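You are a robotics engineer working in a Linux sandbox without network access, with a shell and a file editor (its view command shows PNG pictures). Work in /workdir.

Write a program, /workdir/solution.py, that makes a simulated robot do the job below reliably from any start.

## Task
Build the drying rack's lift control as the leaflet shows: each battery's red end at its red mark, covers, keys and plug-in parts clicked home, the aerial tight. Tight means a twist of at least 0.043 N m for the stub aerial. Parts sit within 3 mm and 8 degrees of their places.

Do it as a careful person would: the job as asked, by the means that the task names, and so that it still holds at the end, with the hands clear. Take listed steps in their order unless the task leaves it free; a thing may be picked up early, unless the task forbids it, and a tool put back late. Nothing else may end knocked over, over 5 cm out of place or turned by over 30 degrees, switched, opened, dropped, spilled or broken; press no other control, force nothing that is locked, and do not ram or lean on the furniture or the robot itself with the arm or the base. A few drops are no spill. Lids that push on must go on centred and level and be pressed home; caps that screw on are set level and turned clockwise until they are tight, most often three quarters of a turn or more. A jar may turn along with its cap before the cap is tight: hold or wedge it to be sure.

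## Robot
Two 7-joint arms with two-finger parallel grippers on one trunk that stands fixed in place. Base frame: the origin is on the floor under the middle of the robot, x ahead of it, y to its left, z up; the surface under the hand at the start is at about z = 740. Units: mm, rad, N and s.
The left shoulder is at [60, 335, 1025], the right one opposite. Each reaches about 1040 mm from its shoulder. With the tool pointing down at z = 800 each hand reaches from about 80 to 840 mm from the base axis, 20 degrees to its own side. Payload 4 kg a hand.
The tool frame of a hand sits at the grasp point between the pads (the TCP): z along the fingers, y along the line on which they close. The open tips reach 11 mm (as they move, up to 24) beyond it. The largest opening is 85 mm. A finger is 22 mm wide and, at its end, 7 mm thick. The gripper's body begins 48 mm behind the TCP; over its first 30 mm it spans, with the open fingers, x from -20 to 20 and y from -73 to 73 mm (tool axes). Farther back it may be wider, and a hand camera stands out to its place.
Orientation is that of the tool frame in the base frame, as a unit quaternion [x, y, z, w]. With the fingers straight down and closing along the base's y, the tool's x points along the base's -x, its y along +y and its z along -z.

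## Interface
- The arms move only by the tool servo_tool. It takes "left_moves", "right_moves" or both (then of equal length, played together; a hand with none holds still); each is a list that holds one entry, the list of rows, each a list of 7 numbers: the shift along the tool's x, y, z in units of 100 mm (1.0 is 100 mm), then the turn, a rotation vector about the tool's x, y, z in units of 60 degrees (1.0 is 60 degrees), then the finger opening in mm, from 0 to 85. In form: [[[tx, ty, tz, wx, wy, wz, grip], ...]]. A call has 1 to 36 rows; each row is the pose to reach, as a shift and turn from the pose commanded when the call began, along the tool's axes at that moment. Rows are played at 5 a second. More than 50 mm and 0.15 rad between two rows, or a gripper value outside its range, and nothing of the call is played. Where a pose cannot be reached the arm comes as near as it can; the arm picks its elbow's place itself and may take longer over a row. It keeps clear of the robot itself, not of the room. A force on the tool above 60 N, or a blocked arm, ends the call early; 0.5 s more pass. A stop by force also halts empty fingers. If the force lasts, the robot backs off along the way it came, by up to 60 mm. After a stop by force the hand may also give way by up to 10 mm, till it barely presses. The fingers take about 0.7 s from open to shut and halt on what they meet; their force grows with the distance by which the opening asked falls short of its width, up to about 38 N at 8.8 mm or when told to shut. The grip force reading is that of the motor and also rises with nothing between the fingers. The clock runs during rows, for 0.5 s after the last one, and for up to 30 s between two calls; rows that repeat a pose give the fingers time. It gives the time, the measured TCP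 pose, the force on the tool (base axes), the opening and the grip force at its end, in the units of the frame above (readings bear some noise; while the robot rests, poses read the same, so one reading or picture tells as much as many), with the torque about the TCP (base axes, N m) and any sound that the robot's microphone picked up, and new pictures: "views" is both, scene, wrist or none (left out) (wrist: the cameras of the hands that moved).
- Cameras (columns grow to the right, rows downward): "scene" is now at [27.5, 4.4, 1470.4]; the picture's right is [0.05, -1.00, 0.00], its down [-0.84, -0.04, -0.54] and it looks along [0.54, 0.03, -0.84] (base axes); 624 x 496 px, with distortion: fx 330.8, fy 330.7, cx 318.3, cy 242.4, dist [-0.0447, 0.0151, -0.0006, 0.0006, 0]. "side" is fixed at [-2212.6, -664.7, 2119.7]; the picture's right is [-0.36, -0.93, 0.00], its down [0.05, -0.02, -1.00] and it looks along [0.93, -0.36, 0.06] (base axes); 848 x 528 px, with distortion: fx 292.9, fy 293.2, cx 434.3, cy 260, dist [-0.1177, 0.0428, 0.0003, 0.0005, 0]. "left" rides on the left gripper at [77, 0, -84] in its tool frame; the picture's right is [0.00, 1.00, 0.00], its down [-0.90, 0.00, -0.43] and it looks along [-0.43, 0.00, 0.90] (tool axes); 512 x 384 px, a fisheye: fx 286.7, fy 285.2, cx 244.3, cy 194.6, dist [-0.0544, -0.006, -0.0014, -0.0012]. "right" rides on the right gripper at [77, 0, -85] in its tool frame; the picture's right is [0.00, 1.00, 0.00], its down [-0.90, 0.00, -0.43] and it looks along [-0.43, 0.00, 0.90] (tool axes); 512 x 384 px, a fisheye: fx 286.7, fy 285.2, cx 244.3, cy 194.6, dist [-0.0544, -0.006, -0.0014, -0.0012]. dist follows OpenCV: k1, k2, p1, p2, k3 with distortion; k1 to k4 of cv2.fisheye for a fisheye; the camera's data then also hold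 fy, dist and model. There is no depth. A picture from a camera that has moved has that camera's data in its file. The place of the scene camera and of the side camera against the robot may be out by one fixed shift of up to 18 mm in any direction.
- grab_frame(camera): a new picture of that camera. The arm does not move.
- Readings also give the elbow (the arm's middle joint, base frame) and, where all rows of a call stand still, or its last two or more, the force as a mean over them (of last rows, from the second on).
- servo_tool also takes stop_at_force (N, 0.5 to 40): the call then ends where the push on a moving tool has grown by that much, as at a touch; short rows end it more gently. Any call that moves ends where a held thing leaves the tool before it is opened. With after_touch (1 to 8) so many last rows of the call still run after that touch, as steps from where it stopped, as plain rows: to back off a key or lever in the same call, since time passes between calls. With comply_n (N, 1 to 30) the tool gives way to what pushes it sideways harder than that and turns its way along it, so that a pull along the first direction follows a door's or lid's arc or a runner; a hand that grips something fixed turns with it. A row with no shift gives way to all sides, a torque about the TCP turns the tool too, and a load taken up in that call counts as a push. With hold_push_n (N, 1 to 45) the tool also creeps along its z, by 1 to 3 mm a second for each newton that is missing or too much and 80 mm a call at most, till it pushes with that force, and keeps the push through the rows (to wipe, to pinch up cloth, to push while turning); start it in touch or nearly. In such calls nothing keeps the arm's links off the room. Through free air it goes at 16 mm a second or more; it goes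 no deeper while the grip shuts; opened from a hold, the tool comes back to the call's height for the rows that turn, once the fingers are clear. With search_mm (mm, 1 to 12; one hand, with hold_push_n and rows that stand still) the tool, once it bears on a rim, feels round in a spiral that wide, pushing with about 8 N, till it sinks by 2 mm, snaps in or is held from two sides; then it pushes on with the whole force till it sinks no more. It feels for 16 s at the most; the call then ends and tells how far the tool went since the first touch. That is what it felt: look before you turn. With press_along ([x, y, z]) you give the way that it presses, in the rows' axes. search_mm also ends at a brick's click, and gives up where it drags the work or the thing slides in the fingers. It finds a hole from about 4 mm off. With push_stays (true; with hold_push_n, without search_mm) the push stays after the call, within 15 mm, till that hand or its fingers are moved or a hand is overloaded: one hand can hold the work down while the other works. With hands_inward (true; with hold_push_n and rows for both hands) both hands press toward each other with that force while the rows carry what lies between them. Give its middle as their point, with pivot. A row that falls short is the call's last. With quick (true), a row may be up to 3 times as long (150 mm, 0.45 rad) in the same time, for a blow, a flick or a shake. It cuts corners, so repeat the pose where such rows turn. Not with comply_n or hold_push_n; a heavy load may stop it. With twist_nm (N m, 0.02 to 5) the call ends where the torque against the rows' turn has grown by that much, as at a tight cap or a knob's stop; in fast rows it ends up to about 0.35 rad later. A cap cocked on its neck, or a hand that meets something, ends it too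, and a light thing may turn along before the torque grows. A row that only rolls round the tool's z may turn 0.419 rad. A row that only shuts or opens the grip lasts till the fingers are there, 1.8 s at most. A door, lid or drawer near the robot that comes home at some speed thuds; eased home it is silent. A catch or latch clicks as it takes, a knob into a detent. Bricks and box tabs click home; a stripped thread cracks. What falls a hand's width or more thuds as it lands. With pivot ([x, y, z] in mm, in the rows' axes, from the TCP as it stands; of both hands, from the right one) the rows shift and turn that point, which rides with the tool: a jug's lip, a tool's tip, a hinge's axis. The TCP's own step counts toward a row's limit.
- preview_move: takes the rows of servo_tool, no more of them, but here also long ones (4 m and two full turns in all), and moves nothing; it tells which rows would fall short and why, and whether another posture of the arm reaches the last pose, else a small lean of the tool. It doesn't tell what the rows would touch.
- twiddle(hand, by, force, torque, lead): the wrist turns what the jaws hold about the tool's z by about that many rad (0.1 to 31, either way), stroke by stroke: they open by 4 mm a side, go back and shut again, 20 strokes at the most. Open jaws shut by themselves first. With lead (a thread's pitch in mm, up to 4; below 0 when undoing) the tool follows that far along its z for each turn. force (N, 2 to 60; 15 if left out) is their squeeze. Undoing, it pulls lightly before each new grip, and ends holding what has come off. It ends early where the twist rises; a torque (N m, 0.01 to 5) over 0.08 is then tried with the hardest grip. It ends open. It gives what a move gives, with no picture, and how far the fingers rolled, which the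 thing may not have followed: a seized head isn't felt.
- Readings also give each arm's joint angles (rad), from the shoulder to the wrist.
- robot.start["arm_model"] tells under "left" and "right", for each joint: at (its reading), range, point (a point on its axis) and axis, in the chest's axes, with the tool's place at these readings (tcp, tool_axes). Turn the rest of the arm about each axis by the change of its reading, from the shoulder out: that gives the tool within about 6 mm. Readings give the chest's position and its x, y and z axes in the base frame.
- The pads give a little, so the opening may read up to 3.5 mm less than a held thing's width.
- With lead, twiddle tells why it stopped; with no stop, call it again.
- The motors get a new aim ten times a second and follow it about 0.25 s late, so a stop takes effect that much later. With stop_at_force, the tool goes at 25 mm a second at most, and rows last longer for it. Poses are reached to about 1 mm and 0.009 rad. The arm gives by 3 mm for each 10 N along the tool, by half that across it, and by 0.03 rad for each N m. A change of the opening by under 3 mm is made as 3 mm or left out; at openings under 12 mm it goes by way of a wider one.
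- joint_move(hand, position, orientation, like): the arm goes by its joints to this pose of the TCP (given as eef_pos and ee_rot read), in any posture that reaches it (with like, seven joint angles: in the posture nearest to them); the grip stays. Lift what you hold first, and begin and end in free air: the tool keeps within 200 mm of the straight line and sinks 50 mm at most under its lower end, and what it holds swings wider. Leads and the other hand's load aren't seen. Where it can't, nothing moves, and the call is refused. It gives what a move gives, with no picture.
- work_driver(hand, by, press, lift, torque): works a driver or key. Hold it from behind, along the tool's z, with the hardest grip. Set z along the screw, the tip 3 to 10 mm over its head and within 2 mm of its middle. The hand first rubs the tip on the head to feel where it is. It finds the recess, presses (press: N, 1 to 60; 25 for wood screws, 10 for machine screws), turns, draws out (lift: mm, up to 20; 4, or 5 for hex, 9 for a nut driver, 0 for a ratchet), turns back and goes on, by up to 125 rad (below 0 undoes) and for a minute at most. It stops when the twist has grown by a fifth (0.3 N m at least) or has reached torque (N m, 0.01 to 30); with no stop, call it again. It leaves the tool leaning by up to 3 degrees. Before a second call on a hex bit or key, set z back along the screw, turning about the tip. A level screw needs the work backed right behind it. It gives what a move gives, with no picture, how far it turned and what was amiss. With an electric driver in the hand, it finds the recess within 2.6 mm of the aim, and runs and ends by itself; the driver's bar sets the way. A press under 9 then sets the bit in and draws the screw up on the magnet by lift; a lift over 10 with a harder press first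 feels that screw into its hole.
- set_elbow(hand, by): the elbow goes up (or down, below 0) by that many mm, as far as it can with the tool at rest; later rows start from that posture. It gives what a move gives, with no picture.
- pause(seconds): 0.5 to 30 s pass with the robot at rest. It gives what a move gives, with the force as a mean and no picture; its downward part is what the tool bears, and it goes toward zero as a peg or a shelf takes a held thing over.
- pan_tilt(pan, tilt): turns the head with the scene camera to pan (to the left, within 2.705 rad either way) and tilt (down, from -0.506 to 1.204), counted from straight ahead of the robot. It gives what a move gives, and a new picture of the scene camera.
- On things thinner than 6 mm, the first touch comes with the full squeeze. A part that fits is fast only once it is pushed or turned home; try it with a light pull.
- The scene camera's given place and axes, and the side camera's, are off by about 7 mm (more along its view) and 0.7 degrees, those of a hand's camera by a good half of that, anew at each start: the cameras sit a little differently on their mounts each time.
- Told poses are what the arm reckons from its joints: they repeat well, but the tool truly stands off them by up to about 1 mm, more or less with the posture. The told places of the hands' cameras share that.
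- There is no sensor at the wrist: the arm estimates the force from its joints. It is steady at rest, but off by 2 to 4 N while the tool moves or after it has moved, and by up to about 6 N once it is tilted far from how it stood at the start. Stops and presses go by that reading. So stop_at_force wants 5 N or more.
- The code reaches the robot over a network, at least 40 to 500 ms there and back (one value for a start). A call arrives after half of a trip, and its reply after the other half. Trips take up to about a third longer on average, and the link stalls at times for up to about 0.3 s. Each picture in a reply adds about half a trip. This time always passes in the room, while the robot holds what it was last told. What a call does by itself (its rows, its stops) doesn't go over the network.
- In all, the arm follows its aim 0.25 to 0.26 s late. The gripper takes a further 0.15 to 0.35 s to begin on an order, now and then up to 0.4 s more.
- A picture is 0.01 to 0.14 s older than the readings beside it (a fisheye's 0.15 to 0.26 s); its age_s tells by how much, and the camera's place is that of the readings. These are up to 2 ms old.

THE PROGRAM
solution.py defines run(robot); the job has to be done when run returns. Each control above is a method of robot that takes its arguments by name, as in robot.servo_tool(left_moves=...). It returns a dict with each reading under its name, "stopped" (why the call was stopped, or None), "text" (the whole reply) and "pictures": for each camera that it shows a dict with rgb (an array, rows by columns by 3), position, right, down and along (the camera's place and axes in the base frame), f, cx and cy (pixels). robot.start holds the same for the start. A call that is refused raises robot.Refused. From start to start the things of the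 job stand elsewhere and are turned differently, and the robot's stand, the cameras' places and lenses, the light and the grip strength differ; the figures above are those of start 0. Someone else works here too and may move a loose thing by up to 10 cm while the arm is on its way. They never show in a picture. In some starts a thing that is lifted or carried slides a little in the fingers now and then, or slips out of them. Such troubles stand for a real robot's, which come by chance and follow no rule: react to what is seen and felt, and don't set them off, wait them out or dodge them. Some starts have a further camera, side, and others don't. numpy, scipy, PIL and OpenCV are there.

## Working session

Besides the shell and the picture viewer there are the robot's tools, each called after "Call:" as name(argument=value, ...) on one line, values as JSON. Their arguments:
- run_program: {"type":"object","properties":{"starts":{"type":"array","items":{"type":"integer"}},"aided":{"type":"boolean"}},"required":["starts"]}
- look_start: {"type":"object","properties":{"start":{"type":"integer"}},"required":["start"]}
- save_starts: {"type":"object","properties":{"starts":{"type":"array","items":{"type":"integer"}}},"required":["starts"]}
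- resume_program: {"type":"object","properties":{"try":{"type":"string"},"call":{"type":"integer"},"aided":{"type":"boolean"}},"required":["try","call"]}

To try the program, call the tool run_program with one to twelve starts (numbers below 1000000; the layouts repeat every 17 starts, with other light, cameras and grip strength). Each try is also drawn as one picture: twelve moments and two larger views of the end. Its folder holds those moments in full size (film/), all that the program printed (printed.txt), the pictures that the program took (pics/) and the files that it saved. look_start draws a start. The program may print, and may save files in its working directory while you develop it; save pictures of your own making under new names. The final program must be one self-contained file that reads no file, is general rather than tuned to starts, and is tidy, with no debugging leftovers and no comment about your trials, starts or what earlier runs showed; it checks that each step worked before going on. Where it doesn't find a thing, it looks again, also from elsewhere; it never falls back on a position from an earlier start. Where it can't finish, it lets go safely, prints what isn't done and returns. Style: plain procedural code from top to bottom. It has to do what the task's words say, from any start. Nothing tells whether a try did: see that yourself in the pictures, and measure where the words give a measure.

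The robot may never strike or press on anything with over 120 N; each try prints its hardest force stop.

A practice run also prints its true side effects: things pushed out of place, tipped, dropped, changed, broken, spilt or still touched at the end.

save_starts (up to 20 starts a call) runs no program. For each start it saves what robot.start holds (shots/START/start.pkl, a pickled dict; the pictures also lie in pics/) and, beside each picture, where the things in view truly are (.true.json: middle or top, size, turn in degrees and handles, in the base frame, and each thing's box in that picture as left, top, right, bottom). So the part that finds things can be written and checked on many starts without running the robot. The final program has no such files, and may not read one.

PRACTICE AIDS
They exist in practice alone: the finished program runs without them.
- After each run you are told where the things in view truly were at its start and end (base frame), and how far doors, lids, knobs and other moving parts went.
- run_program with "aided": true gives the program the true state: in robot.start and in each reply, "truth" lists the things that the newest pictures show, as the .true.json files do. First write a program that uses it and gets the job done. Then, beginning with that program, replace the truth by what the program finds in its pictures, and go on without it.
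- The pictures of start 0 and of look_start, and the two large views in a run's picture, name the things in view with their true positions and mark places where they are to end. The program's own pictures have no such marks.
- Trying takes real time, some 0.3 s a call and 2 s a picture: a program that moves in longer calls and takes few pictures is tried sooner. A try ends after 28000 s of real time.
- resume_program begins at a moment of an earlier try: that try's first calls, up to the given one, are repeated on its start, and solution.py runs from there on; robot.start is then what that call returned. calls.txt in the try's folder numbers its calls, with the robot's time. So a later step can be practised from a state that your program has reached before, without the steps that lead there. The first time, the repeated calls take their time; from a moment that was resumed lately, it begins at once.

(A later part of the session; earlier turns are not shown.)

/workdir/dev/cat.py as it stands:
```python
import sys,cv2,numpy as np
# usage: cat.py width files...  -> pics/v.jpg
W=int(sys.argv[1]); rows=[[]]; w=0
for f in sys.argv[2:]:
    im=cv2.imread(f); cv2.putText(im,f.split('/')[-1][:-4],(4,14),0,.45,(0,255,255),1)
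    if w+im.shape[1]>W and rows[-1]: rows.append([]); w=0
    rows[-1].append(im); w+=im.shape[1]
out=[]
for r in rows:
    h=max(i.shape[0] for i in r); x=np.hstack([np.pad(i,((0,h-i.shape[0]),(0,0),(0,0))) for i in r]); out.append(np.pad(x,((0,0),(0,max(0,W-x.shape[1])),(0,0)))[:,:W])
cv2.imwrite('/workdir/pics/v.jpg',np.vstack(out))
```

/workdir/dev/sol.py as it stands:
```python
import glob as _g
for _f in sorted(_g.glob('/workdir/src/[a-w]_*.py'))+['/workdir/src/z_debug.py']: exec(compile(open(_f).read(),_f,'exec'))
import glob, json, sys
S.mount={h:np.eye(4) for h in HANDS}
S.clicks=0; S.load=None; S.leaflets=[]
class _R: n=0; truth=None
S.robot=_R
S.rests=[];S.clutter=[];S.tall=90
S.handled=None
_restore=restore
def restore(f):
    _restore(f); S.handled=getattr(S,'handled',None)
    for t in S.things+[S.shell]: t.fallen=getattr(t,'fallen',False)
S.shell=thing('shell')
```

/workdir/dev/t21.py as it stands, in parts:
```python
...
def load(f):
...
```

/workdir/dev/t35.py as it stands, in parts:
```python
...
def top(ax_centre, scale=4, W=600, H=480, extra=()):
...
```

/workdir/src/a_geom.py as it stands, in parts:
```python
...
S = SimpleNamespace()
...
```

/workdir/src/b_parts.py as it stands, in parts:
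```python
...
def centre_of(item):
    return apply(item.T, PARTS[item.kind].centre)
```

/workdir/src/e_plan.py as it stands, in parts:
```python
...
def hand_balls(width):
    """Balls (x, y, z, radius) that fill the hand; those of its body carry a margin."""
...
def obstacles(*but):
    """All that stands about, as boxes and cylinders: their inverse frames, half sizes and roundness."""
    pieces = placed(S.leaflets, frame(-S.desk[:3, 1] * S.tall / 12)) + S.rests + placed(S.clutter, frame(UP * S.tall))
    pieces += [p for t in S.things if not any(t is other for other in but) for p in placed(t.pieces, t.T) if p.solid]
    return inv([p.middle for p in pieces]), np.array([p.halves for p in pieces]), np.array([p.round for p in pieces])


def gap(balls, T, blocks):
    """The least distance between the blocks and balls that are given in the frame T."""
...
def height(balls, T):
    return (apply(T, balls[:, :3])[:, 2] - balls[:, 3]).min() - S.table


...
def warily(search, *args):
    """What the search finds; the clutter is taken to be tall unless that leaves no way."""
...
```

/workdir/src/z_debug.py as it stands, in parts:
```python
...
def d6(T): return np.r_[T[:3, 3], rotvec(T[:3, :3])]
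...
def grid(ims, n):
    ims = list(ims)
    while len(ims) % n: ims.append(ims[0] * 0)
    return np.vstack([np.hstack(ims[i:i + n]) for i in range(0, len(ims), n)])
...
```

```bash
cd /workdir; ls runs/036_start41 | head -30 | tr '\n' ' '; python3 dev/cat.py 1200 runs/036_start41/142_inspect_board.jpg runs/036_start41/146_relocate_board.jpg $(ls runs/036_start49/*inspect_battery.jpg | head -1) runs/036_start46/095_inspect_battery.jpg; grep -h -A12 '^battery' runs/0{2,3}*/log.txt | grep 'g 4[789]\.\|g 5[01]\.' | cut -c1-100 | head
```

```text
074_inspect_battery.jpg 074_inspect_battery.pkl 081_relocate_battery.jpg 081_relocate_battery.pkl 085_hold_battery.jpg 085_hold_battery.pkl 091_hold_battery.jpg 091_hold_battery.pkl 091_relocate_shell.jpg 091_relocate_shell.pkl 097_follow_shell.jpg 097_follow_shell.pkl 110_inspect_battery.jpg 110_inspect_battery.pkl 113_relocate_battery.jpg 113_relocate_battery.pkl 117_hold_battery.jpg 117_hold_battery.pkl 123_hold_battery.jpg 123_hold_battery.pkl 123_relocate_shell.jpg 123_relocate_shell.pkl 129_follow_shell.jpg 129_follow_shell.pkl 142_inspect_board.jpg 142_inspect_board.pkl 146_relocate_board.jpg 146_relocate_board.pkl 195_state.pkl 195_tour.pkl   #109 servo l 6  [473.1, 146.0, 770.2] F [0.7, 0.5, 3.4] g 48.7 el [318, 137, 1296] q [0.7 0.9 0.1 
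  #105 servo l 6  [454.3, 218.9, 768.0] F [0.1, 0.2, -1.1] g 50.4 el [327, 321, 1350] q [ 0.1  0.7 -
  #69 servo l 6  [514.7, 347.4, 767.6] F [-0.7, 2.8, 2.7] g 50.8 el [334, 460, 1317] q [-0.4  0.8 -0
  #71 servo l 4  [514.1, 347.7, 797.9] F [-0.4, -0.1, 0.3] g 50.8 el [315, 461, 1332] q [-0.5  0.8 -
```

View /workdir/pics/v.jpg

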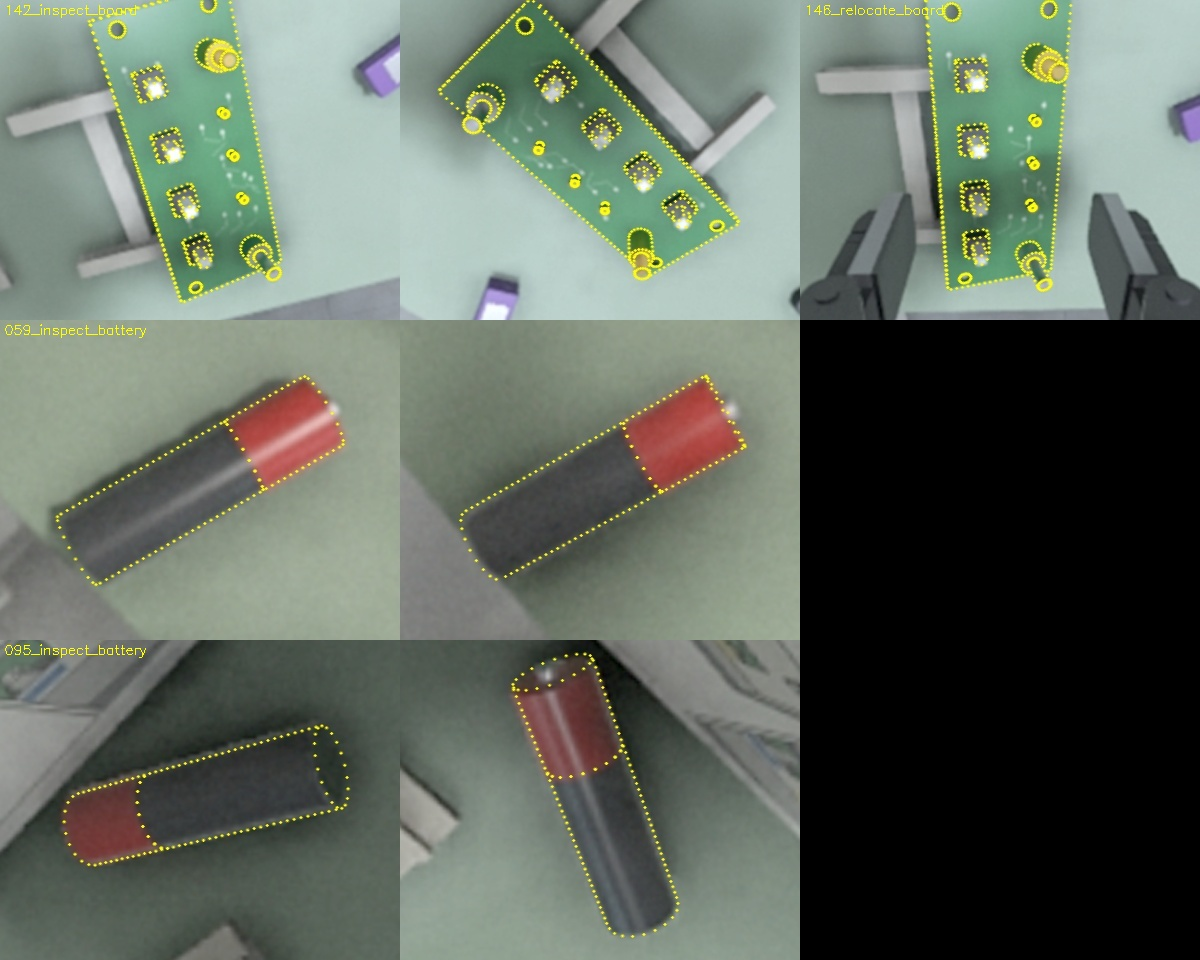

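```bash
cd /workdir/dev; export OMP_NUM_THREADS=1 OPENBLAS_NUM_THREADS=1; cat t35.py | head -40; cat t39.py
```

```text
from sol import *
import sol
def top(ax_centre, scale=4, W=600, H=480, extra=()):
    im=np.full((H,W,3),255,np.uint8)
    def px(P): return np.int32(np.c_[W/2-(P[:,1]-ax_centre[1])*scale, H/2-(P[:,0]-ax_centre[0])*scale])
    for L,c in ((S.rests,(0,160,255)),(S.clutter,(0,0,255))):
        for p in L: cv2.fillConvexPoly(im,cv2.convexHull(px(p.V)),c)
    for t in S.things:
        for p in placed(t.pieces,t.T): cv2.polylines(im,[cv2.convexHull(px(p.V))],True,(0,100,0),1)
    for balls,T in extra:
        P=apply(T,balls[:,:3]); k=P[:,2]-balls[:,3]<S.table+12
        for (x,y),r in zip(px(P[k]),balls[k,3]): cv2.circle(im,(int(x),int(y)),int(r*scale),(255,0,0),1)
    return im
if __name__=='__main__':
    restore('../runs/032_start6/state02.pkl')
    b=[t for t in S.things if t.kind=='board'][0]
    d=pickle.load(open('../runs/032_start6/134_relocate_board.pkl','rb')); b.T=d['before']
    way=warily(next_move,b); print(way.final,way.cost,way.wide,S.tall,gap(hand_balls(way.wide),way.grasp,obstacles(b)), d6(b.T), height(hand_balls(way.width),way.grasp))
    cv2.imwrite('../pics/v.jpg',top(centre_of(b),extra=[(hand_balls(way.wide),way.grasp)]))
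from sol import *
def load_tour(f):
    restore(f.replace('_tour','_state')); d=pickle.load(open(f,'rb')); S.robot.truth=d['truth']; return unpack(d['views'])
def mosaic(views,T,z=15,w=130,h=60,scale=3):
    pts=lattice(T,np.arange(-w,w,1/scale),np.arange(h,-h,-1/scale),z); tot=0; W=1e-6
    for v in views:
        (a,b,c),seen=spread_out(v,[v.image[...,k] for k in (2,1,0)],pts)
        wt=seen*np.maximum(unit(camera(v)[:3,3]-pts)[...,2],0)**10; tot=tot+np.dstack([a,b,c])*wt[...,None]; W=W+wt
    return np.uint8(255*(np.clip(tot/W[...,None],0,255)/255)**.7)
if __name__=='__main__':
    ims=[]
    for f in sys.argv[1:]:
        views=load_tour(f); ims.append(mosaic(views,S.shell.T,scale=2.3)); print(f,len(views),len(views_of(views,S.shell.T)))
    cv2.imwrite('../pics/v.jpg',grid(ims,2))
```

```bash
cd /workdir; for s in 38 45; do echo == $s; grep -v '^  #\|  locate\|  slide\|  lag\|travel' runs/036_start$s/log.txt | sed -n '1,/STEP buzzer/p' | cut -c1-130; done; grep -l 'g 50\.[48]\|g 48.7' runs/0{2,3}*/log.txt
```

```text
== 38
table right 739.6691428134092
STEP battery 54
  inspect battery 0.30 shift [ 1.92 -0.16 -0.71] turn [10.04 -8.33  2.32] z 10.9 ERR [ 0.   1.3 -0.1] tilt 0
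battery left True 19.5 [545.68 197.51 773.69] lean 13 call 58
  relocate battery 0.31 shift [-1.92 -1.08 -0.  ] turn [0.   0.   1.44] z 10.9 ERR [-1.9  0.2 -0.1] tilt 0
  hold battery 0.46 shift [-0.77 -0.11  0.17] turn [-0.03  0.83 -0.21] z 10.9 ERR [-1.4 -0.4 -0.1] tilt 2
  hold battery 0.60 shift [-0.09 -0.05 -0.56] turn [-0.05  0.79 -0.14] z 45.9 ERR [-1.3  0.6 -0.1] tilt 5
  relocate shell 0.54 shift [-0.97  0.28  0.01] turn [-0.   -0.    0.01] z 0.0 ERR [-1.2  0.2  0.5] tilt 0
  engage battery [0. 0.] [ 0.2  -0.29  0.17] 0
  press battery [ 0.4   0.61 -0.03] 0
  follow shell 0.54 shift [ 0.04  0.8  -0.01] turn [-0.   -0.   -0.08] z 0.0 ERR [-1.2  1.   0.5] tilt 0
  thumb battery 25 [ 0.19  0.56 -0.42] 0
STEP battery 86
  inspect battery 0.29 shift [-0.08 -0.74  1.1 ] turn [ 1.57  0.93 -0.51] z 12.0 ERR [-1.8 -0.1  1. ] tilt 0
battery left True 17.5 [518.76 159.68 775.22] lean 7 call 94
  relocate battery 0.32 shift [-0.87  0.86  0.  ] turn [-0.   -0.   -0.42] z 12.0 ERR [-2.7  0.7  1. ] tilt 0
TROUBLE the fingers missed the battery
  inspect battery 0.45 shift [-0.09 -0.47 -0.31] turn [ 8.94 -7.92  0.64] z 11.3 ERR [-1.7  0.8  0.3] tilt 22
battery left True 16.8 [522.9  159.14 773.24] lean 1 call 170
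  relocate battery 0.53 shift [-0.87 -0.28 -0.  ] turn [-0.   -0.    0.14] z 11.3 ERR [-2.6  0.6  0.3] tilt 22
  hold battery 0.71 shift [-0.12  0.14 -0.  ] turn [-0.01 -0.12  0.17] z 11.3 ERR [-2.7  0.6  0.3] tilt 21
  hold battery 0.65 shift [ 0.06 -0.09 -0.13] turn [-0.   -0.08  0.09] z 45.4 ERR [-2.   1.1  0.4] tilt 24
  relocate shell 0.46 shift [-1.14  0.32 -0.  ] turn [0.   0.   0.11] z 0.0 ERR [-1.2  0.9  0.5] tilt 0
  engage battery [0. 0.] [0.11 0.55 2.99] 0
  press battery [0.01 0.75 0.49] 0
  follow shell 0.48 shift [ 0.8  -1.58 -0.02] turn [ 0.   -0.    0.05] z 0.0 ERR [-1.4  0.4  0.5] tilt 0
  thumb battery 25 [ 0.87 -1.32 -1.22] 0
STEP board 194
  inspect board 0.48 shift [-1.06  0.36  0.08] turn [ 0.32 -0.02 -0.  ] z 7.8 ERR [-1.5  0.3  0.1] tilt 5
board left True 12.2 [416.09  55.74 768.18] lean 5 call 204
  relocate board 0.49 shift [ 0.31 -0.02  0.  ] turn [-0.    0.    0.02] z 7.8 ERR [-1.1  0.3  0.1] tilt 5
TROUBLE the fingers missed the board
  inspect board 0.32 shift [-0.78  0.69 -0.71] turn [0.57 0.11 0.21] z 7.2 ERR [-1.4  0.3 -0.5] tilt 5
board left True 12.2 [419.12  54.76 767.57] lean 5 call 266
  relocate board 0.48 shift [ 0.15 -0.24  0.02] turn [ 0.    0.   -0.11] z 7.2 ERR [-1.3  0.1 -0.5] tilt 5
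  hold board 0.61 shift [-0.59  0.05 -0.02] turn [ 0.17 -0.03 -0.09] z 7.3 ERR [-0.7  0.5 -0.4] tilt 6
  hold board 0.69 shift [ 0.29 -0.08 -0.62] turn [0.31 0.41 0.03] z 53.7 ERR [-0.9  0.7  0.1] tilt 1
  hold board 0.70 shift [ 0.37 -0.12 -0.24] turn [0.08 0.11 0.14] z 38.6 ERR [-0.9  0.8 -0.1] tilt 1
  relocate shell 0.42 shift [-0.64  0.49 -0.  ] turn [-0.   -0.    0.15] z 0.0 ERR [-0.8  0.7  0.5] tilt 0
  engage board [0. 0.] [0.29 0.06 0.93] 0
  press board [0.19 0.26 0.93] 0
  follow shell 0.48 shift [-0.74 -0.94  0.03] turn [-0.   -0.    0.06] z 0.1 ERR [-1.5  0.7  0.6] tilt 0
  thumb board 25 [ 0.14 -0.61 -1.51] 0
STEP buzzer 293
== 45
table right 739.7691428134092
STEP battery 58
  inspect battery 0.50 shift [-0.37  0.07  0.03] turn [ 0.    0.   -0.35] z 7.0 ERR [ 1.1  0.2 -0. ] tilt 0
battery left True 2.5 [391.14 141.25 768.93] lean 0 call 68
  relocate battery 0.62 shift [ 0.5  -0.09 -0.01] turn [ 0.   -0.    0.37] z 6.9 ERR [ 1.6  0.2 -0.1] tilt 0
  hold battery 0.50 shift [ 0.18  0.23 -0.  ] turn [-0.01  0.75  0.34] z 6.9 ERR [ 2.1  1.1 -0.1] tilt 1
  hold battery 0.64 shift [-0.35 -0.2   0.3 ] turn [-0.01  1.23 -0.37] z 45.4 ERR [ 1.8 -1.8 -0.6] tilt 1
  relocate shell 0.01 shift [-1.15  0.42 -0.  ] turn [-0.   -0.   -0.54] z 0.0 ERR [ -6.2 -62.    0.5] tilt 0
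TROUBLE the shell is not where it was
  inspect battery 0.63 shift [-0.62 -0.72  1.79] turn [5.97 5.91 0.16] z 5.8 ERR [ 0.5 -1.  -1.2] tilt 0
battery left False 34.4 [467.12 201.81 766.87] lean 47 call 155
  relocate battery 0.60 shift [0.99 1.44 0.  ] turn [ 0.   -0.   -0.74] z 5.8 ERR [ 1.5  0.5 -1.2] tilt 0
  inspect battery 0.54 shift [-0.26 -1.07  0.01] turn [ 0.   -0.   -0.11] z 6.9 ERR [ 0.1 -0.7 -0.1] tilt 0
battery left True 3.2 [509.13 -43.66 768.92] lean 0 call 189
  relocate battery 0.46 shift [ 0.1   0.42 -0.01] turn [-0.    0.    0.29] z 6.9 ERR [ 0.2 -0.2 -0.1] tilt 0
  hold battery 0.58 shift [ 0.    0.1  -0.01] turn [-0.    1.47  0.35] z 7.0 ERR [ 0.1 -0.1 -0. ] tilt 0
TROUBLE the battery slipped out
  inspect battery 0.57 shift [-0.6   0.64  0.02] turn [ 0.   -0.   -0.25] z 6.9 ERR [-0.3 -0.1 -0.1] tilt 70
battery right True 3.5 [507.66 -32.06 768.92] lean 0 call 260
  relocate battery 0.76 shift [-0.05 -0.38 -0.  ] turn [ 0.   -0.   -0.27] z 6.9 ERR [-0.4 -0.4 -0.1] tilt 70
  hold battery 0.57 shift [-0.4   0.03  0.  ] turn [-0.    0.79 -0.28] z 6.9 ERR [-0.9 -0.2 -0.1] tilt 69
  hold battery 0.65 shift [0.03 0.09 0.  ] turn [-0.01  0.51 -0.02] z 45.1 ERR [ 1.2 -0.8  1.1] tilt 68
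  relocate shell 0.42 shift [0.01 0.13 0.01] turn [-0.   -0.    0.12] z -0.1 ERR [ 0.3 -0.4  0.4] tilt 0
  engage battery [0. 0.] [0.51 0.29 3.21] 0
  press battery [ 0.41 -0.11  0.61] 0
  follow shell 0.57 shift [-0.46 -0.04  0.01] turn [-0.   -0.   -0.03] z -0.1 ERR [0.9 0.6 0.4] tilt 0
  thumb battery 25 [ 1.13  0.63 -0.03] 0
STEP battery 279
  inspect battery 0.43 shift [-0.6   0.28  0.02] turn [-0.   -0.   -0.56] z 7.0 ERR [ 1.3 -0.4 -0. ] tilt 170
battery left True 23.5 [442.87 -27.52 766.9 ] lean 20 call 288
  relocate battery 0.53 shift [ 0.33 -1.23 -0.  ] turn [-0.    0.    0.73] z 7.0 ERR [ 1.6 -1.6 -0. ] tilt 170
TROUBLE the fingers missed the battery
  inspect battery 0.39 shift [-0.61  0.26  0.01] turn [-0.   -0.   -0.23] z 6.9 ERR [ 0.7 -0.6 -0.1] tilt 157
battery left True 23.3 [420.14 -36.89 766.89] lean 20 call 368
  relocate battery 0.62 shift [ 0.94 -0.21 -0.01] turn [-0.   0.   0.3] z 6.9 ERR [ 1.7 -0.8 -0.1] tilt 157
TROUBLE the fingers missed the battery
  inspect battery 0.43 shift [-0.74 -0.22  0.03] turn [ 0.   0.  -1.3] z 6.9 ERR [ 1.6 -0.4 -0.1] tilt 135
battery right True 20.0 [389.86 -60.31 769.92] lean 10 call 445
  relocate battery 0.50 shift [-0.26  0.38 -0.01] turn [ 0.   -0.   -0.42] z 6.9 ERR [ 1.4 -0.1 -0.1] tilt 135
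  hold battery 0.73 shift [-0.27  0.47  0.04] turn [0.07 0.78 0.5 ] z 6.9 ERR [ 1.  -0.3 -0.1] tilt 135
  hold battery 0.73 shift [-0.11  0.07 -0.38] turn [0.02 0.1  0.18] z 45.3 ERR [0.4 1.2 0.3] tilt 135
  relocate shell 0.48 shift [-0.38  0.1   0.  ] turn [-0.   -0.    0.04] z -0.1 ERR [0.7 0.2 0.4] tilt 0
  engage battery [0. 0.] [0.21 0.73 5.02] 0
  press battery [0.21 0.23 1.12] 0
  follow shell 0.46 shift [-1.6  -1.46 -0.03] turn [0.   0.   0.93] z -0.1 ERR [ 0.1 -0.2  0.4] tilt 0
  thumb battery 25 [0.82 0.34 0.38] 0
STEP board 464
  inspect board 0.52 shift [-0.01 -0.58 -0.22] turn [-0.12 -0.17 -0.05] z 6.2 ERR [ 1.4 -0.6 -1. ] tilt 16
board left False 10.5 [331.89  34.79 759.78] lean 0 call 476
  relocate board 0.46 shift [ 0.09  0.03 -0.01] turn [ 0.   -0.   -0.03] z 6.2 ERR [ 1.5 -0.5 -1. ] tilt 16
  inspect board 0.50 shift [-1.65  0.23 -6.9 ] turn [15.22 -5.37 -3.29] z -0.1 ERR [ 1.6 -0.9 -0.7] tilt 0
board left True 12.0 [323.61   0.08 760.35] lean 0 call 503
  relocate board 0.50 shift [-0.11  0.11 -0.03] turn [-0.   -0.   -0.11] z -0.1 ERR [ 1.5 -0.8 -0.8] tilt 0
TROUBLE the fingers met something at the board
  inspect board 0.49 shift [-0.41 -0.04 -0.1 ] turn [-0.   -0.01  0.1 ] z -0.2 ERR [ 1.3 -0.6 -0.8] tilt 0
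board left True 14.9 [312.09   4.76 760.25] lean 0 call 574
  relocate board 0.51 shift [-0.03 -0.31 -0.04] turn [-0.   -0.   -0.11] z -0.2 ERR [ 1.2 -0.9 -0.9] tilt 0
  hold board 0.62 shift [ 0.39 -0.15  0.03] turn [ 0.12  0.31 -0.12] z -0.2 ERR [ 0.4 -0.5 -0.9] tilt 0
  hold board 0.68 shift [-0.3   0.09  0.63] turn [-0.18 -0.37  0.02] z 52.9 ERR [ 0.3 -0.1 -1.7] tilt 0
  hold board 0.66 shift [0.2  0.19 0.21] turn [-0.15 -0.11  0.01] z 37.8 ERR [ 0.9 -0.3 -1.8] tilt 0
  relocate shell 0.35 shift [-0.23 -0.08 -0.05] turn [-0.   0.  -0.1] z -0.1 ERR [ 0.9 -0.2  0.4] tilt 0
  engage board [0. 0.] [ 0.71  0.06 -0.61] 0
  press board [ 0.91 -0.14 -0.81] 0
  follow shell 0.40 shift [ 1.01 -0.56 -0.08] turn [ 0.   -0.   -0.05] z -0.2 ERR [ 0.9 -0.8  0.3] tilt 0
  thumb board 25 [0.67 0.1  0.07] 0
STEP buzzer 602
runs/027_start0/log.txt
runs/028_start0/log.txt
runs/032_start5/log.txt
runs/032_start6/log.txt
runs/032_start9/log.txt
runs/036_start42/log.txt
runs/036_start50/log.txt
```

```bash
cd /workdir; c() { grep -A$3 "^$2" runs/$1/log.txt | grep '^  #\|^[a-zT]' | cut -c1-$4; }; echo 38 bat; c 036_start38 "battery left True 17.5" 14 120 | tail -7; echo 38 board;  c 036_start38 "board left True 12.2 .416" 16 120 | tail -7; echo 45 board; c 036_start45 "board left True 12.0" 14 120 | tail -6; echo; grep -B8 'g 50\.[48]\|g 48.7' runs/032_start5/log.txt runs/036_start42/log.txt runs/036_start50/log.txt -h | grep '^batt\|^board\|g 50\.[48]\|g 48.7' | cut -c1-100 | head -12; echo; grep -v '^  #\|  locate\|  slide\|  lag\|travel' runs/036_start44/log.txt | grep -B3 -A1 "not where" | cut -c1-140
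```

```text
38 bat
  #99 grab_frame {'camera': 'left'}
  #100 servo l 2  [517.9, 160.0, 797.2] F [-1.0, -0.5, 1.2] g 25.9 el [319, 277, 1352] q [ 0.2  0.7 -0.2  1.8  0.1  0.5 
  #101 servo l 7 {'stop_at_force': 12} [518.1, 161.2, 775.3] F [-1.2, -0.7, 0.3] g 25.9 el [333, 276, 1340] q [ 0.2  0.7
  #102 servo l 6  [520.2, 160.3, 781.8] F [-1.3, -0.4, 9.2] g 0.0 el [329, 277, 1344] q [ 0.2  0.7 -0.2  1.8  0.1  0.5  
  #103 servo l 4  [520.4, 160.3, 781.5] F [-0.7, -0.3, -0.5] g 25.9 el [329, 277, 1344] q [ 0.2  0.7 -0.2  1.8  0.1  0.5
  #104 servo l 6  [518.5, 160.7, 820.3] F [-0.7, -0.4, -0.6] g 25.9 el [306, 285, 1363] q [ 0.2  0.6 -0.2  1.8  0.1  0.6
TROUBLE the fingers missed the battery
38 board
  #211 servo l 7 {'stop_at_force': 12} [416.5, 55.3, 768.3] F [-1.4, -0.5, 0.4] g 60.8 el [295, 195, 1347] q [ 0.5  0.7 
  #212 servo l 6  [417.4, 54.9, 772.3] F [-1.7, 0.8, 7.3] g 30.4 el [293, 198, 1350] q [ 0.5  0.7 -0.2  1.9  0.2  0.5  1
  #213 servo l 4  [417.4, 54.9, 772.5] F [-1.1, 0.0, -0.1] g 61.4 el [293, 198, 1350] q [ 0.5  0.7 -0.2  1.9  0.2  0.5  
  #214 servo l 6  [416.7, 55.7, 812.8] F [-1.0, 0.7, -0.3] g 61.4 el [273, 218, 1370] q [ 0.5  0.6 -0.2  1.9  0.2  0.6  
TROUBLE the fingers missed the board
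  #215 servo l 4  [417.6, 54.9, 869.2] F [0.0, -1.0, 0.1] g 61.4 el [244, 241, 1393] q [ 0.5  0.5 -0.2  1.8  0.2  0.7  1
  #216 servo l 7  [419.5, 75.8, 910.8] F [0.0, -1.2, 0.0] g 85.1 el [209, 248, 1410] q [ 0.5  0.4 -0.1  1.8  0.1  0.9  0
45 board
  #508 servo l 7 {'stop_at_force': 12} [323.9, -0.3, 766.6] F [1.7, -0.4, 0.9] g 61.2 el [197, 96, 1347] q [ 1.1  0.7  0
TROUBLE the fingers met something at the board
  #509 servo l 5  [324.3, 0.5, 836.2] F [1.0, 0.0, -1.8] g 61.2 el [166, 134, 1382] q [ 1.1  0.6  0.3  1.9 -0.2  0.7 -0.
  #510 servo l 10  [362.5, 73.3, 911.5] F [-0.6, 1.3, -0.6] g 85.2 el [125, 180, 1413] q [ 1.2  0.4  0.5  1.9 -0.1  0.9 
  #511 servo l 8  [394.2, 130.6, 912.0] F [-0.5, -1.7, -1.0] g 85.2 el [121, 178, 1412] q [ 1.2  0.4  0.7  2.  -0.1  0.8
  #512 grab_frame {'camera': 'left'}

  #127 servo l 6  [378.2, 131.4, 766.8] F [-0.6, 0.7, 0.5] g 50.8 el [298, 248, 1362] q [ 0.4  0.6 -
  #129 servo l 4  [377.8, 131.7, 797.1] F [-0.2, 0.2, -0.1] g 50.8 el [279, 267, 1379] q [ 0.3  0.6 
  #130 servo l 4  [394.9, 118.8, 825.1] F [-0.8, -0.3, -0.3] g 50.8 el [266, 265, 1386] q [ 0.3  0.5
  #131 servo l 4  [464.8, 64.7, 825.4] F [-0.3, 1.1, -0.6] g 50.8 el [295, 202, 1350] q [ 0.5  0.7 -
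  #132 servo l 5  [500.1, 39.2, 800.2] F [0.2, 0.6, 0.2] g 50.8 el [317, 165, 1315] q [ 0.6  0.8 -0.
  #133 servo l 2  [499.8, 39.2, 801.0] F [0.2, 0.4, 0.5] g 50.8 el [317, 166, 1315] q [ 0.6  0.8 -0.
  #135 servo l 4  [500.6, 38.4, 781.8] F [-0.5, 0.6, -0.4] g 50.8 el [322, 158, 1306] q [ 0.6  0.8 -
  #136 servo l 13 {'stop_at_force': 8} [501.3, 37.7, 778.4] F [-0.8, 2.7, 2.2] g 50.8 el [324, 156, 
  #137 servo l 1  [500.0, 38.7, 780.6] F [-1.2, 2.8, 0.5] g 50.8 el [322, 157, 1305] q [ 0.6  0.8 -0
  #138 servo l 1  [501.1, 38.8, 782.6] F [-0.6, 2.3, 0.2] g 50.8 el [322, 159, 1306] q [ 0.6  0.8 -0
  #139 servo l 13 {'stop_at_force': 8} [501.4, 37.7, 778.5] F [1.2, 1.7, 1.2] g 50.8 el [324, 157, 1
  #140 servo l 1  [500.2, 38.8, 780.9] F [-0.6, 2.4, 0.2] g 50.8 el [322, 158, 1305] q [ 0.6  0.8 -0

  inspect battery 0.35 shift [ 0.88 -1.   -2.61] turn [10.76 -1.74 -0.15] z 7.0 ERR [ 0.3  0.2 -3. ] tilt 7
battery left True 12.9 [458.18 280.59 769.93] lean 10 call 102
  relocate battery 0.48 shift [-2.63  3.96  0.  ] turn [-0.   -0.   -0.28] z 7.0 ERR [-2.4  4.2 -3. ] tilt 7
TROUBLE the battery is not where it was
  inspect battery 0.56 shift [0.33 0.16 0.24] turn [-4.49  6.86 -1.41] z 9.5 ERR [-0.3  1.2 -0.5] tilt 7
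--
  dimple green 0.20 1.09
green right False 10.5 [596.09  54.64 767.43] lean 35 call 591
  relocate green 0.73 shift [ 3.5   1.95 -0.  ] turn [ 0.    0.   -0.15] z 7.9 ERR [ 3.7 -0.2 -0.1] tilt 90
TROUBLE the green is not where it was
  inspect green 0.30 shift [-0.31 -1.27 -0.03] turn [ 0.    0.   -3.01] z 7.9 ERR [-0.  -1.5 -0.1] tilt 90
--
  dimple blue 0.08 0.93
blue right False 10.3 [ 678.77 -207.76  767.48] lean 35 call 829
  relocate blue 0.76 shift [-3.35  3.38 -0.  ] turn [ 0.    0.   -0.09] z 7.9 ERR [-1.7  0.6 -0.1] tilt 90
TROUBLE the blue is not where it was
  inspect blue 0.33 shift [ 2.04 -2.42  0.03] turn [-0.    0.   -0.72] z 7.9 ERR [ 1.7 -3.2 -0.1] tilt 90
  dimple blue 0.10 1.13
blue right False 10.4 [ 679.   -208.09  767.46] lean 35 call 876
  relocate blue 0.67 shift [-3.44  3.73 -0.  ] turn [ 0.    0.   -0.31] z 7.9 ERR [-1.7  0.6 -0.1] tilt 90
TROUBLE the blue is not where it was
  inspect blue 0.33 shift [ 2.13 -2.49  0.02] turn [ 0.    0.   -0.59] z 7.9 ERR [ 1.7 -3.  -0.1] tilt 90
  dimple blue 0.10 1.09
blue right False 10.4 [ 678.94 -207.91  767.47] lean 35 call 927
  relocate blue 0.76 shift [-3.5   4.07 -0.  ] turn [ 0.    0.   -0.36] z 7.9 ERR [-1.8  1.1 -0.1] tilt 90
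TROUBLE the blue is not where it was
  inspect blue 0.33 shift [ 2.52 -2.36  0.03] turn [-0.    0.   -0.61] z 7.9 ERR [ 1.8 -3.1 -0.1] tilt 90
  dimple blue 0.14 1.08
blue right False 10.3 [ 678.95 -208.16  767.46] lean 35 call 973
  relocate blue 0.80 shift [-3.57  4.08 -0.  ] turn [0.   0.   0.23] z 7.9 ERR [-1.8  0.9 -0.1] tilt 90
TROUBLE the blue is not where it was
  on shell blue 0.39 [ 674.89 -202.63  747.89  -91.43   51.71   91.43] ERR [-0.5 -0.7 -0.1] tilt 90
```

```bash
cd /workdir/dev; export OMP_NUM_THREADS=1 OPENBLAS_NUM_THREADS=1; cat > t42.py <<'E'
from t35 import *
ims=[]
for run,st,f in (('036_start41','state02','146_relocate_board'),('036_start38','state01','099_relocate_battery'),('036_start38','state02','20*_relocate_board'),('036_start45','state02','50*_relocate_board')):
    restore('../runs/%s/%s.pkl'%(run,st))
    fs=glob.glob('../runs/%s/%s.pkl'%(run,f)) or sorted(glob.glob('../runs/%s/*%s.pkl'%(run,f[3:])))[1:]
    d=pickle.load(open(fs[0],'rb')); b=min([t for t in S.things if t.kind==d['kind']],key=lambda t:norm(t.T-d['before'])); b.T=d['before']
    way=warily(next_move,b); print(fs[0],way.final,way.cost,way.wide,S.tall,gap(hand_balls(way.wide),way.grasp,obstacles(b)), d6(b.T), height(hand_balls(way.width),way.grasp))
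    ims.append(top(centre_of(b),W=600,H=440,scale=3.5,extra=[(hand_balls(way.wide),way.grasp)]))
cv2.imwrite('../pics/v.jpg',grid(ims,2))
E
python3 t42.py
```

```text
../runs/036_start41/146_relocate_board.pkl False 29.440379243181653 55.0 90 -1.4831058486615283 [390.33 119.15 746.83  -6.82 -17.48 132.32] -0.1056245016121693
../runs/036_start38/099_relocate_battery.pkl True 16.538788208710425 25.882800000000003 90 2.5555599538422435 [521.17 157.86 752.05  27.87  90.36 -30.64] 10.03795499170269
../runs/036_start38/209_relocate_board.pkl True 12.177113264158296 61.0 90 6.177425887659965 [ 417.24   54.56  747.83    1.11   -5.4  -114.76] 4.895751767638444
../runs/036_start45/506_relocate_board.pkl True 11.879591990983691 61.0 90 21.730586189736776 [323.61   0.08 739.93   0.    -0.   -21.38] -0.6703371667945248
```

View /workdir/pics/v.jpg

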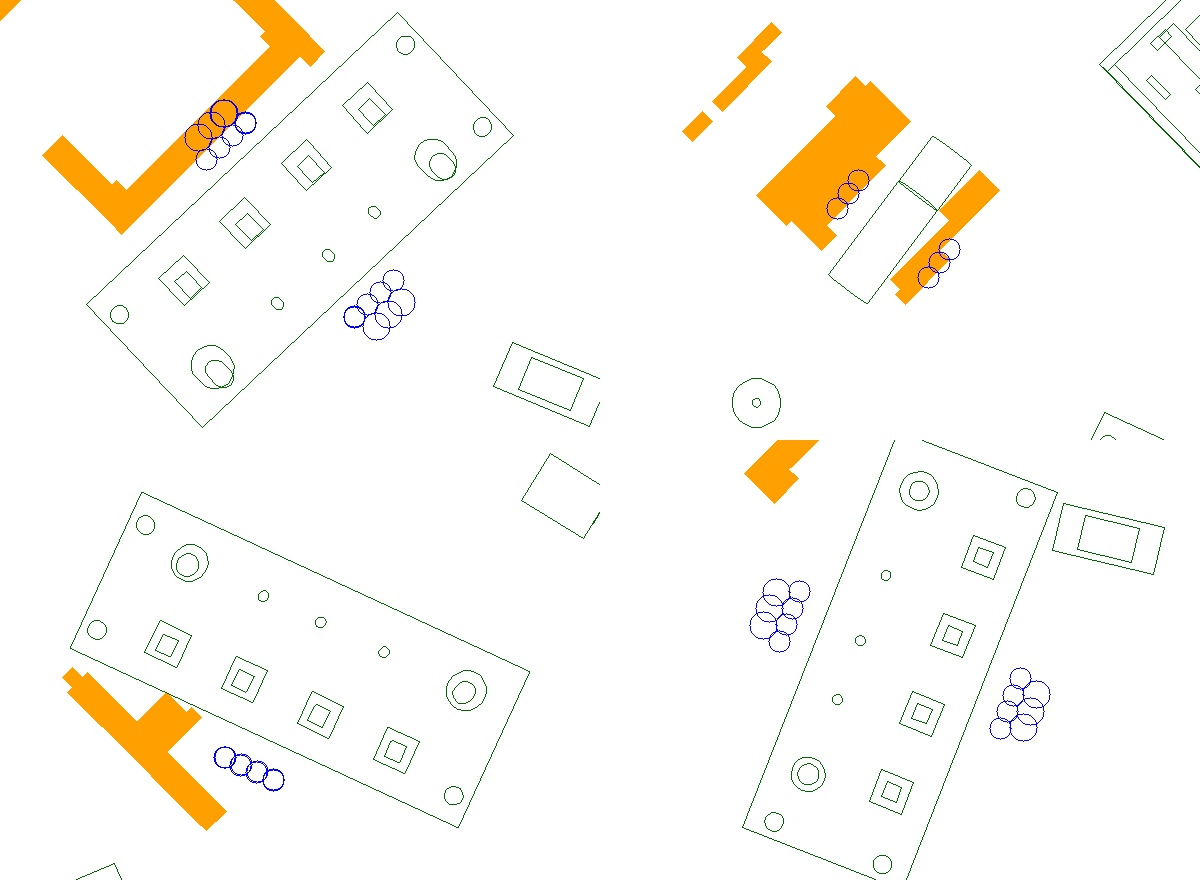

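```bash
cd /workdir; ls runs/036_start44/*blue.jpg | head -4; python3 dev/cat.py 1200 runs/036_start44/829_inspect_blue.jpg $(ls runs/036_start44/8*relocate_blue.jpg | head -1) runs/036_start44/591_inspect_green.jpg $(ls runs/036_start44/59*relocate_green.jpg | head -1) runs/036_start44/102_inspect_battery.jpg $(ls runs/036_start44/10?_relocate_battery.jpg | head -1); grep -h "inspect" runs/036_start*/log.txt | awk '{print $2,$3}' | sort | awk '{a[$1]=a[$1]" "$2} END {for (k in a) print k, a[k]}'
```

```text
runs/036_start44/1025_inspect_blue.jpg
runs/036_start44/1028_relocate_blue.jpg
runs/036_start44/1055_inspect_blue.jpg
runs/036_start44/1059_relocate_blue.jpg
battery  0.26 0.28 0.29 0.29 0.30 0.34 0.35 0.35 0.36 0.38 0.39 0.40 0.41 0.41 0.42 0.43 0.43 0.44 0.45 0.46 0.47 0.47 0.47 0.47 0.48 0.48 0.49 0.49 0.49 0.50 0.50 0.50 0.50 0.51 0.51 0.52 0.54 0.54 0.54 0.55 0.55 0.55 0.56 0.56 0.57 0.57 0.57 0.59 0.63
wheel  0.38 0.38 0.41 0.42 0.45 0.49 0.55 0.58
board  0.32 0.36 0.40 0.47 0.48 0.48 0.48 0.48 0.49 0.49 0.49 0.49 0.49 0.50 0.52 0.52 0.53 0.53 0.54 0.55 0.56
red  0.32 0.55 0.59 0.62 0.62 0.62 0.64 0.64 0.65 0.67 0.69 0.69 0.70 0.70 0.71 0.72 0.74 0.74 0.76
yellow  0.49 0.53 0.59 0.60 0.60 0.61 0.61 0.61 0.62 0.62 0.66 0.67 0.68 0.68 0.69 0.69 0.71 0.73 0.73 0.74 0.77 0.78 0.82
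radio  0.27 0.28 0.44 0.50 0.53 0.57 0.64 0.66 0.67 0.67
plate  0.37 0.61 0.64 0.64 0.69 0.72 0.72 0.73
aerial  0.13 0.16 0.19 0.23 0.24 0.24 0.24 0.24 0.26 0.26 0.26 0.26 0.27 0.28 0.28 0.29 0.29 0.29 0.29 0.30 0.36
cover  0.52 0.78 0.84 0.85 0.88 0.91 0.91 0.95
green  0.27 0.28 0.30 0.31 0.44 0.50 0.50 0.51 0.55 0.56 0.57 0.57 0.61 0.61 0.61 0.63 0.64 0.65 0.66 0.70 0.75
buzzer  0.39 0.39 0.39 0.52 0.61 0.62 0.65 0.66
blue  0.31 0.33 0.33 0.33 0.37 0.42 0.42 0.47 0.59 0.62 0.63 0.64 0.69 0.70 0.71 0.74 0.74 0.74 0.77 0.79
```

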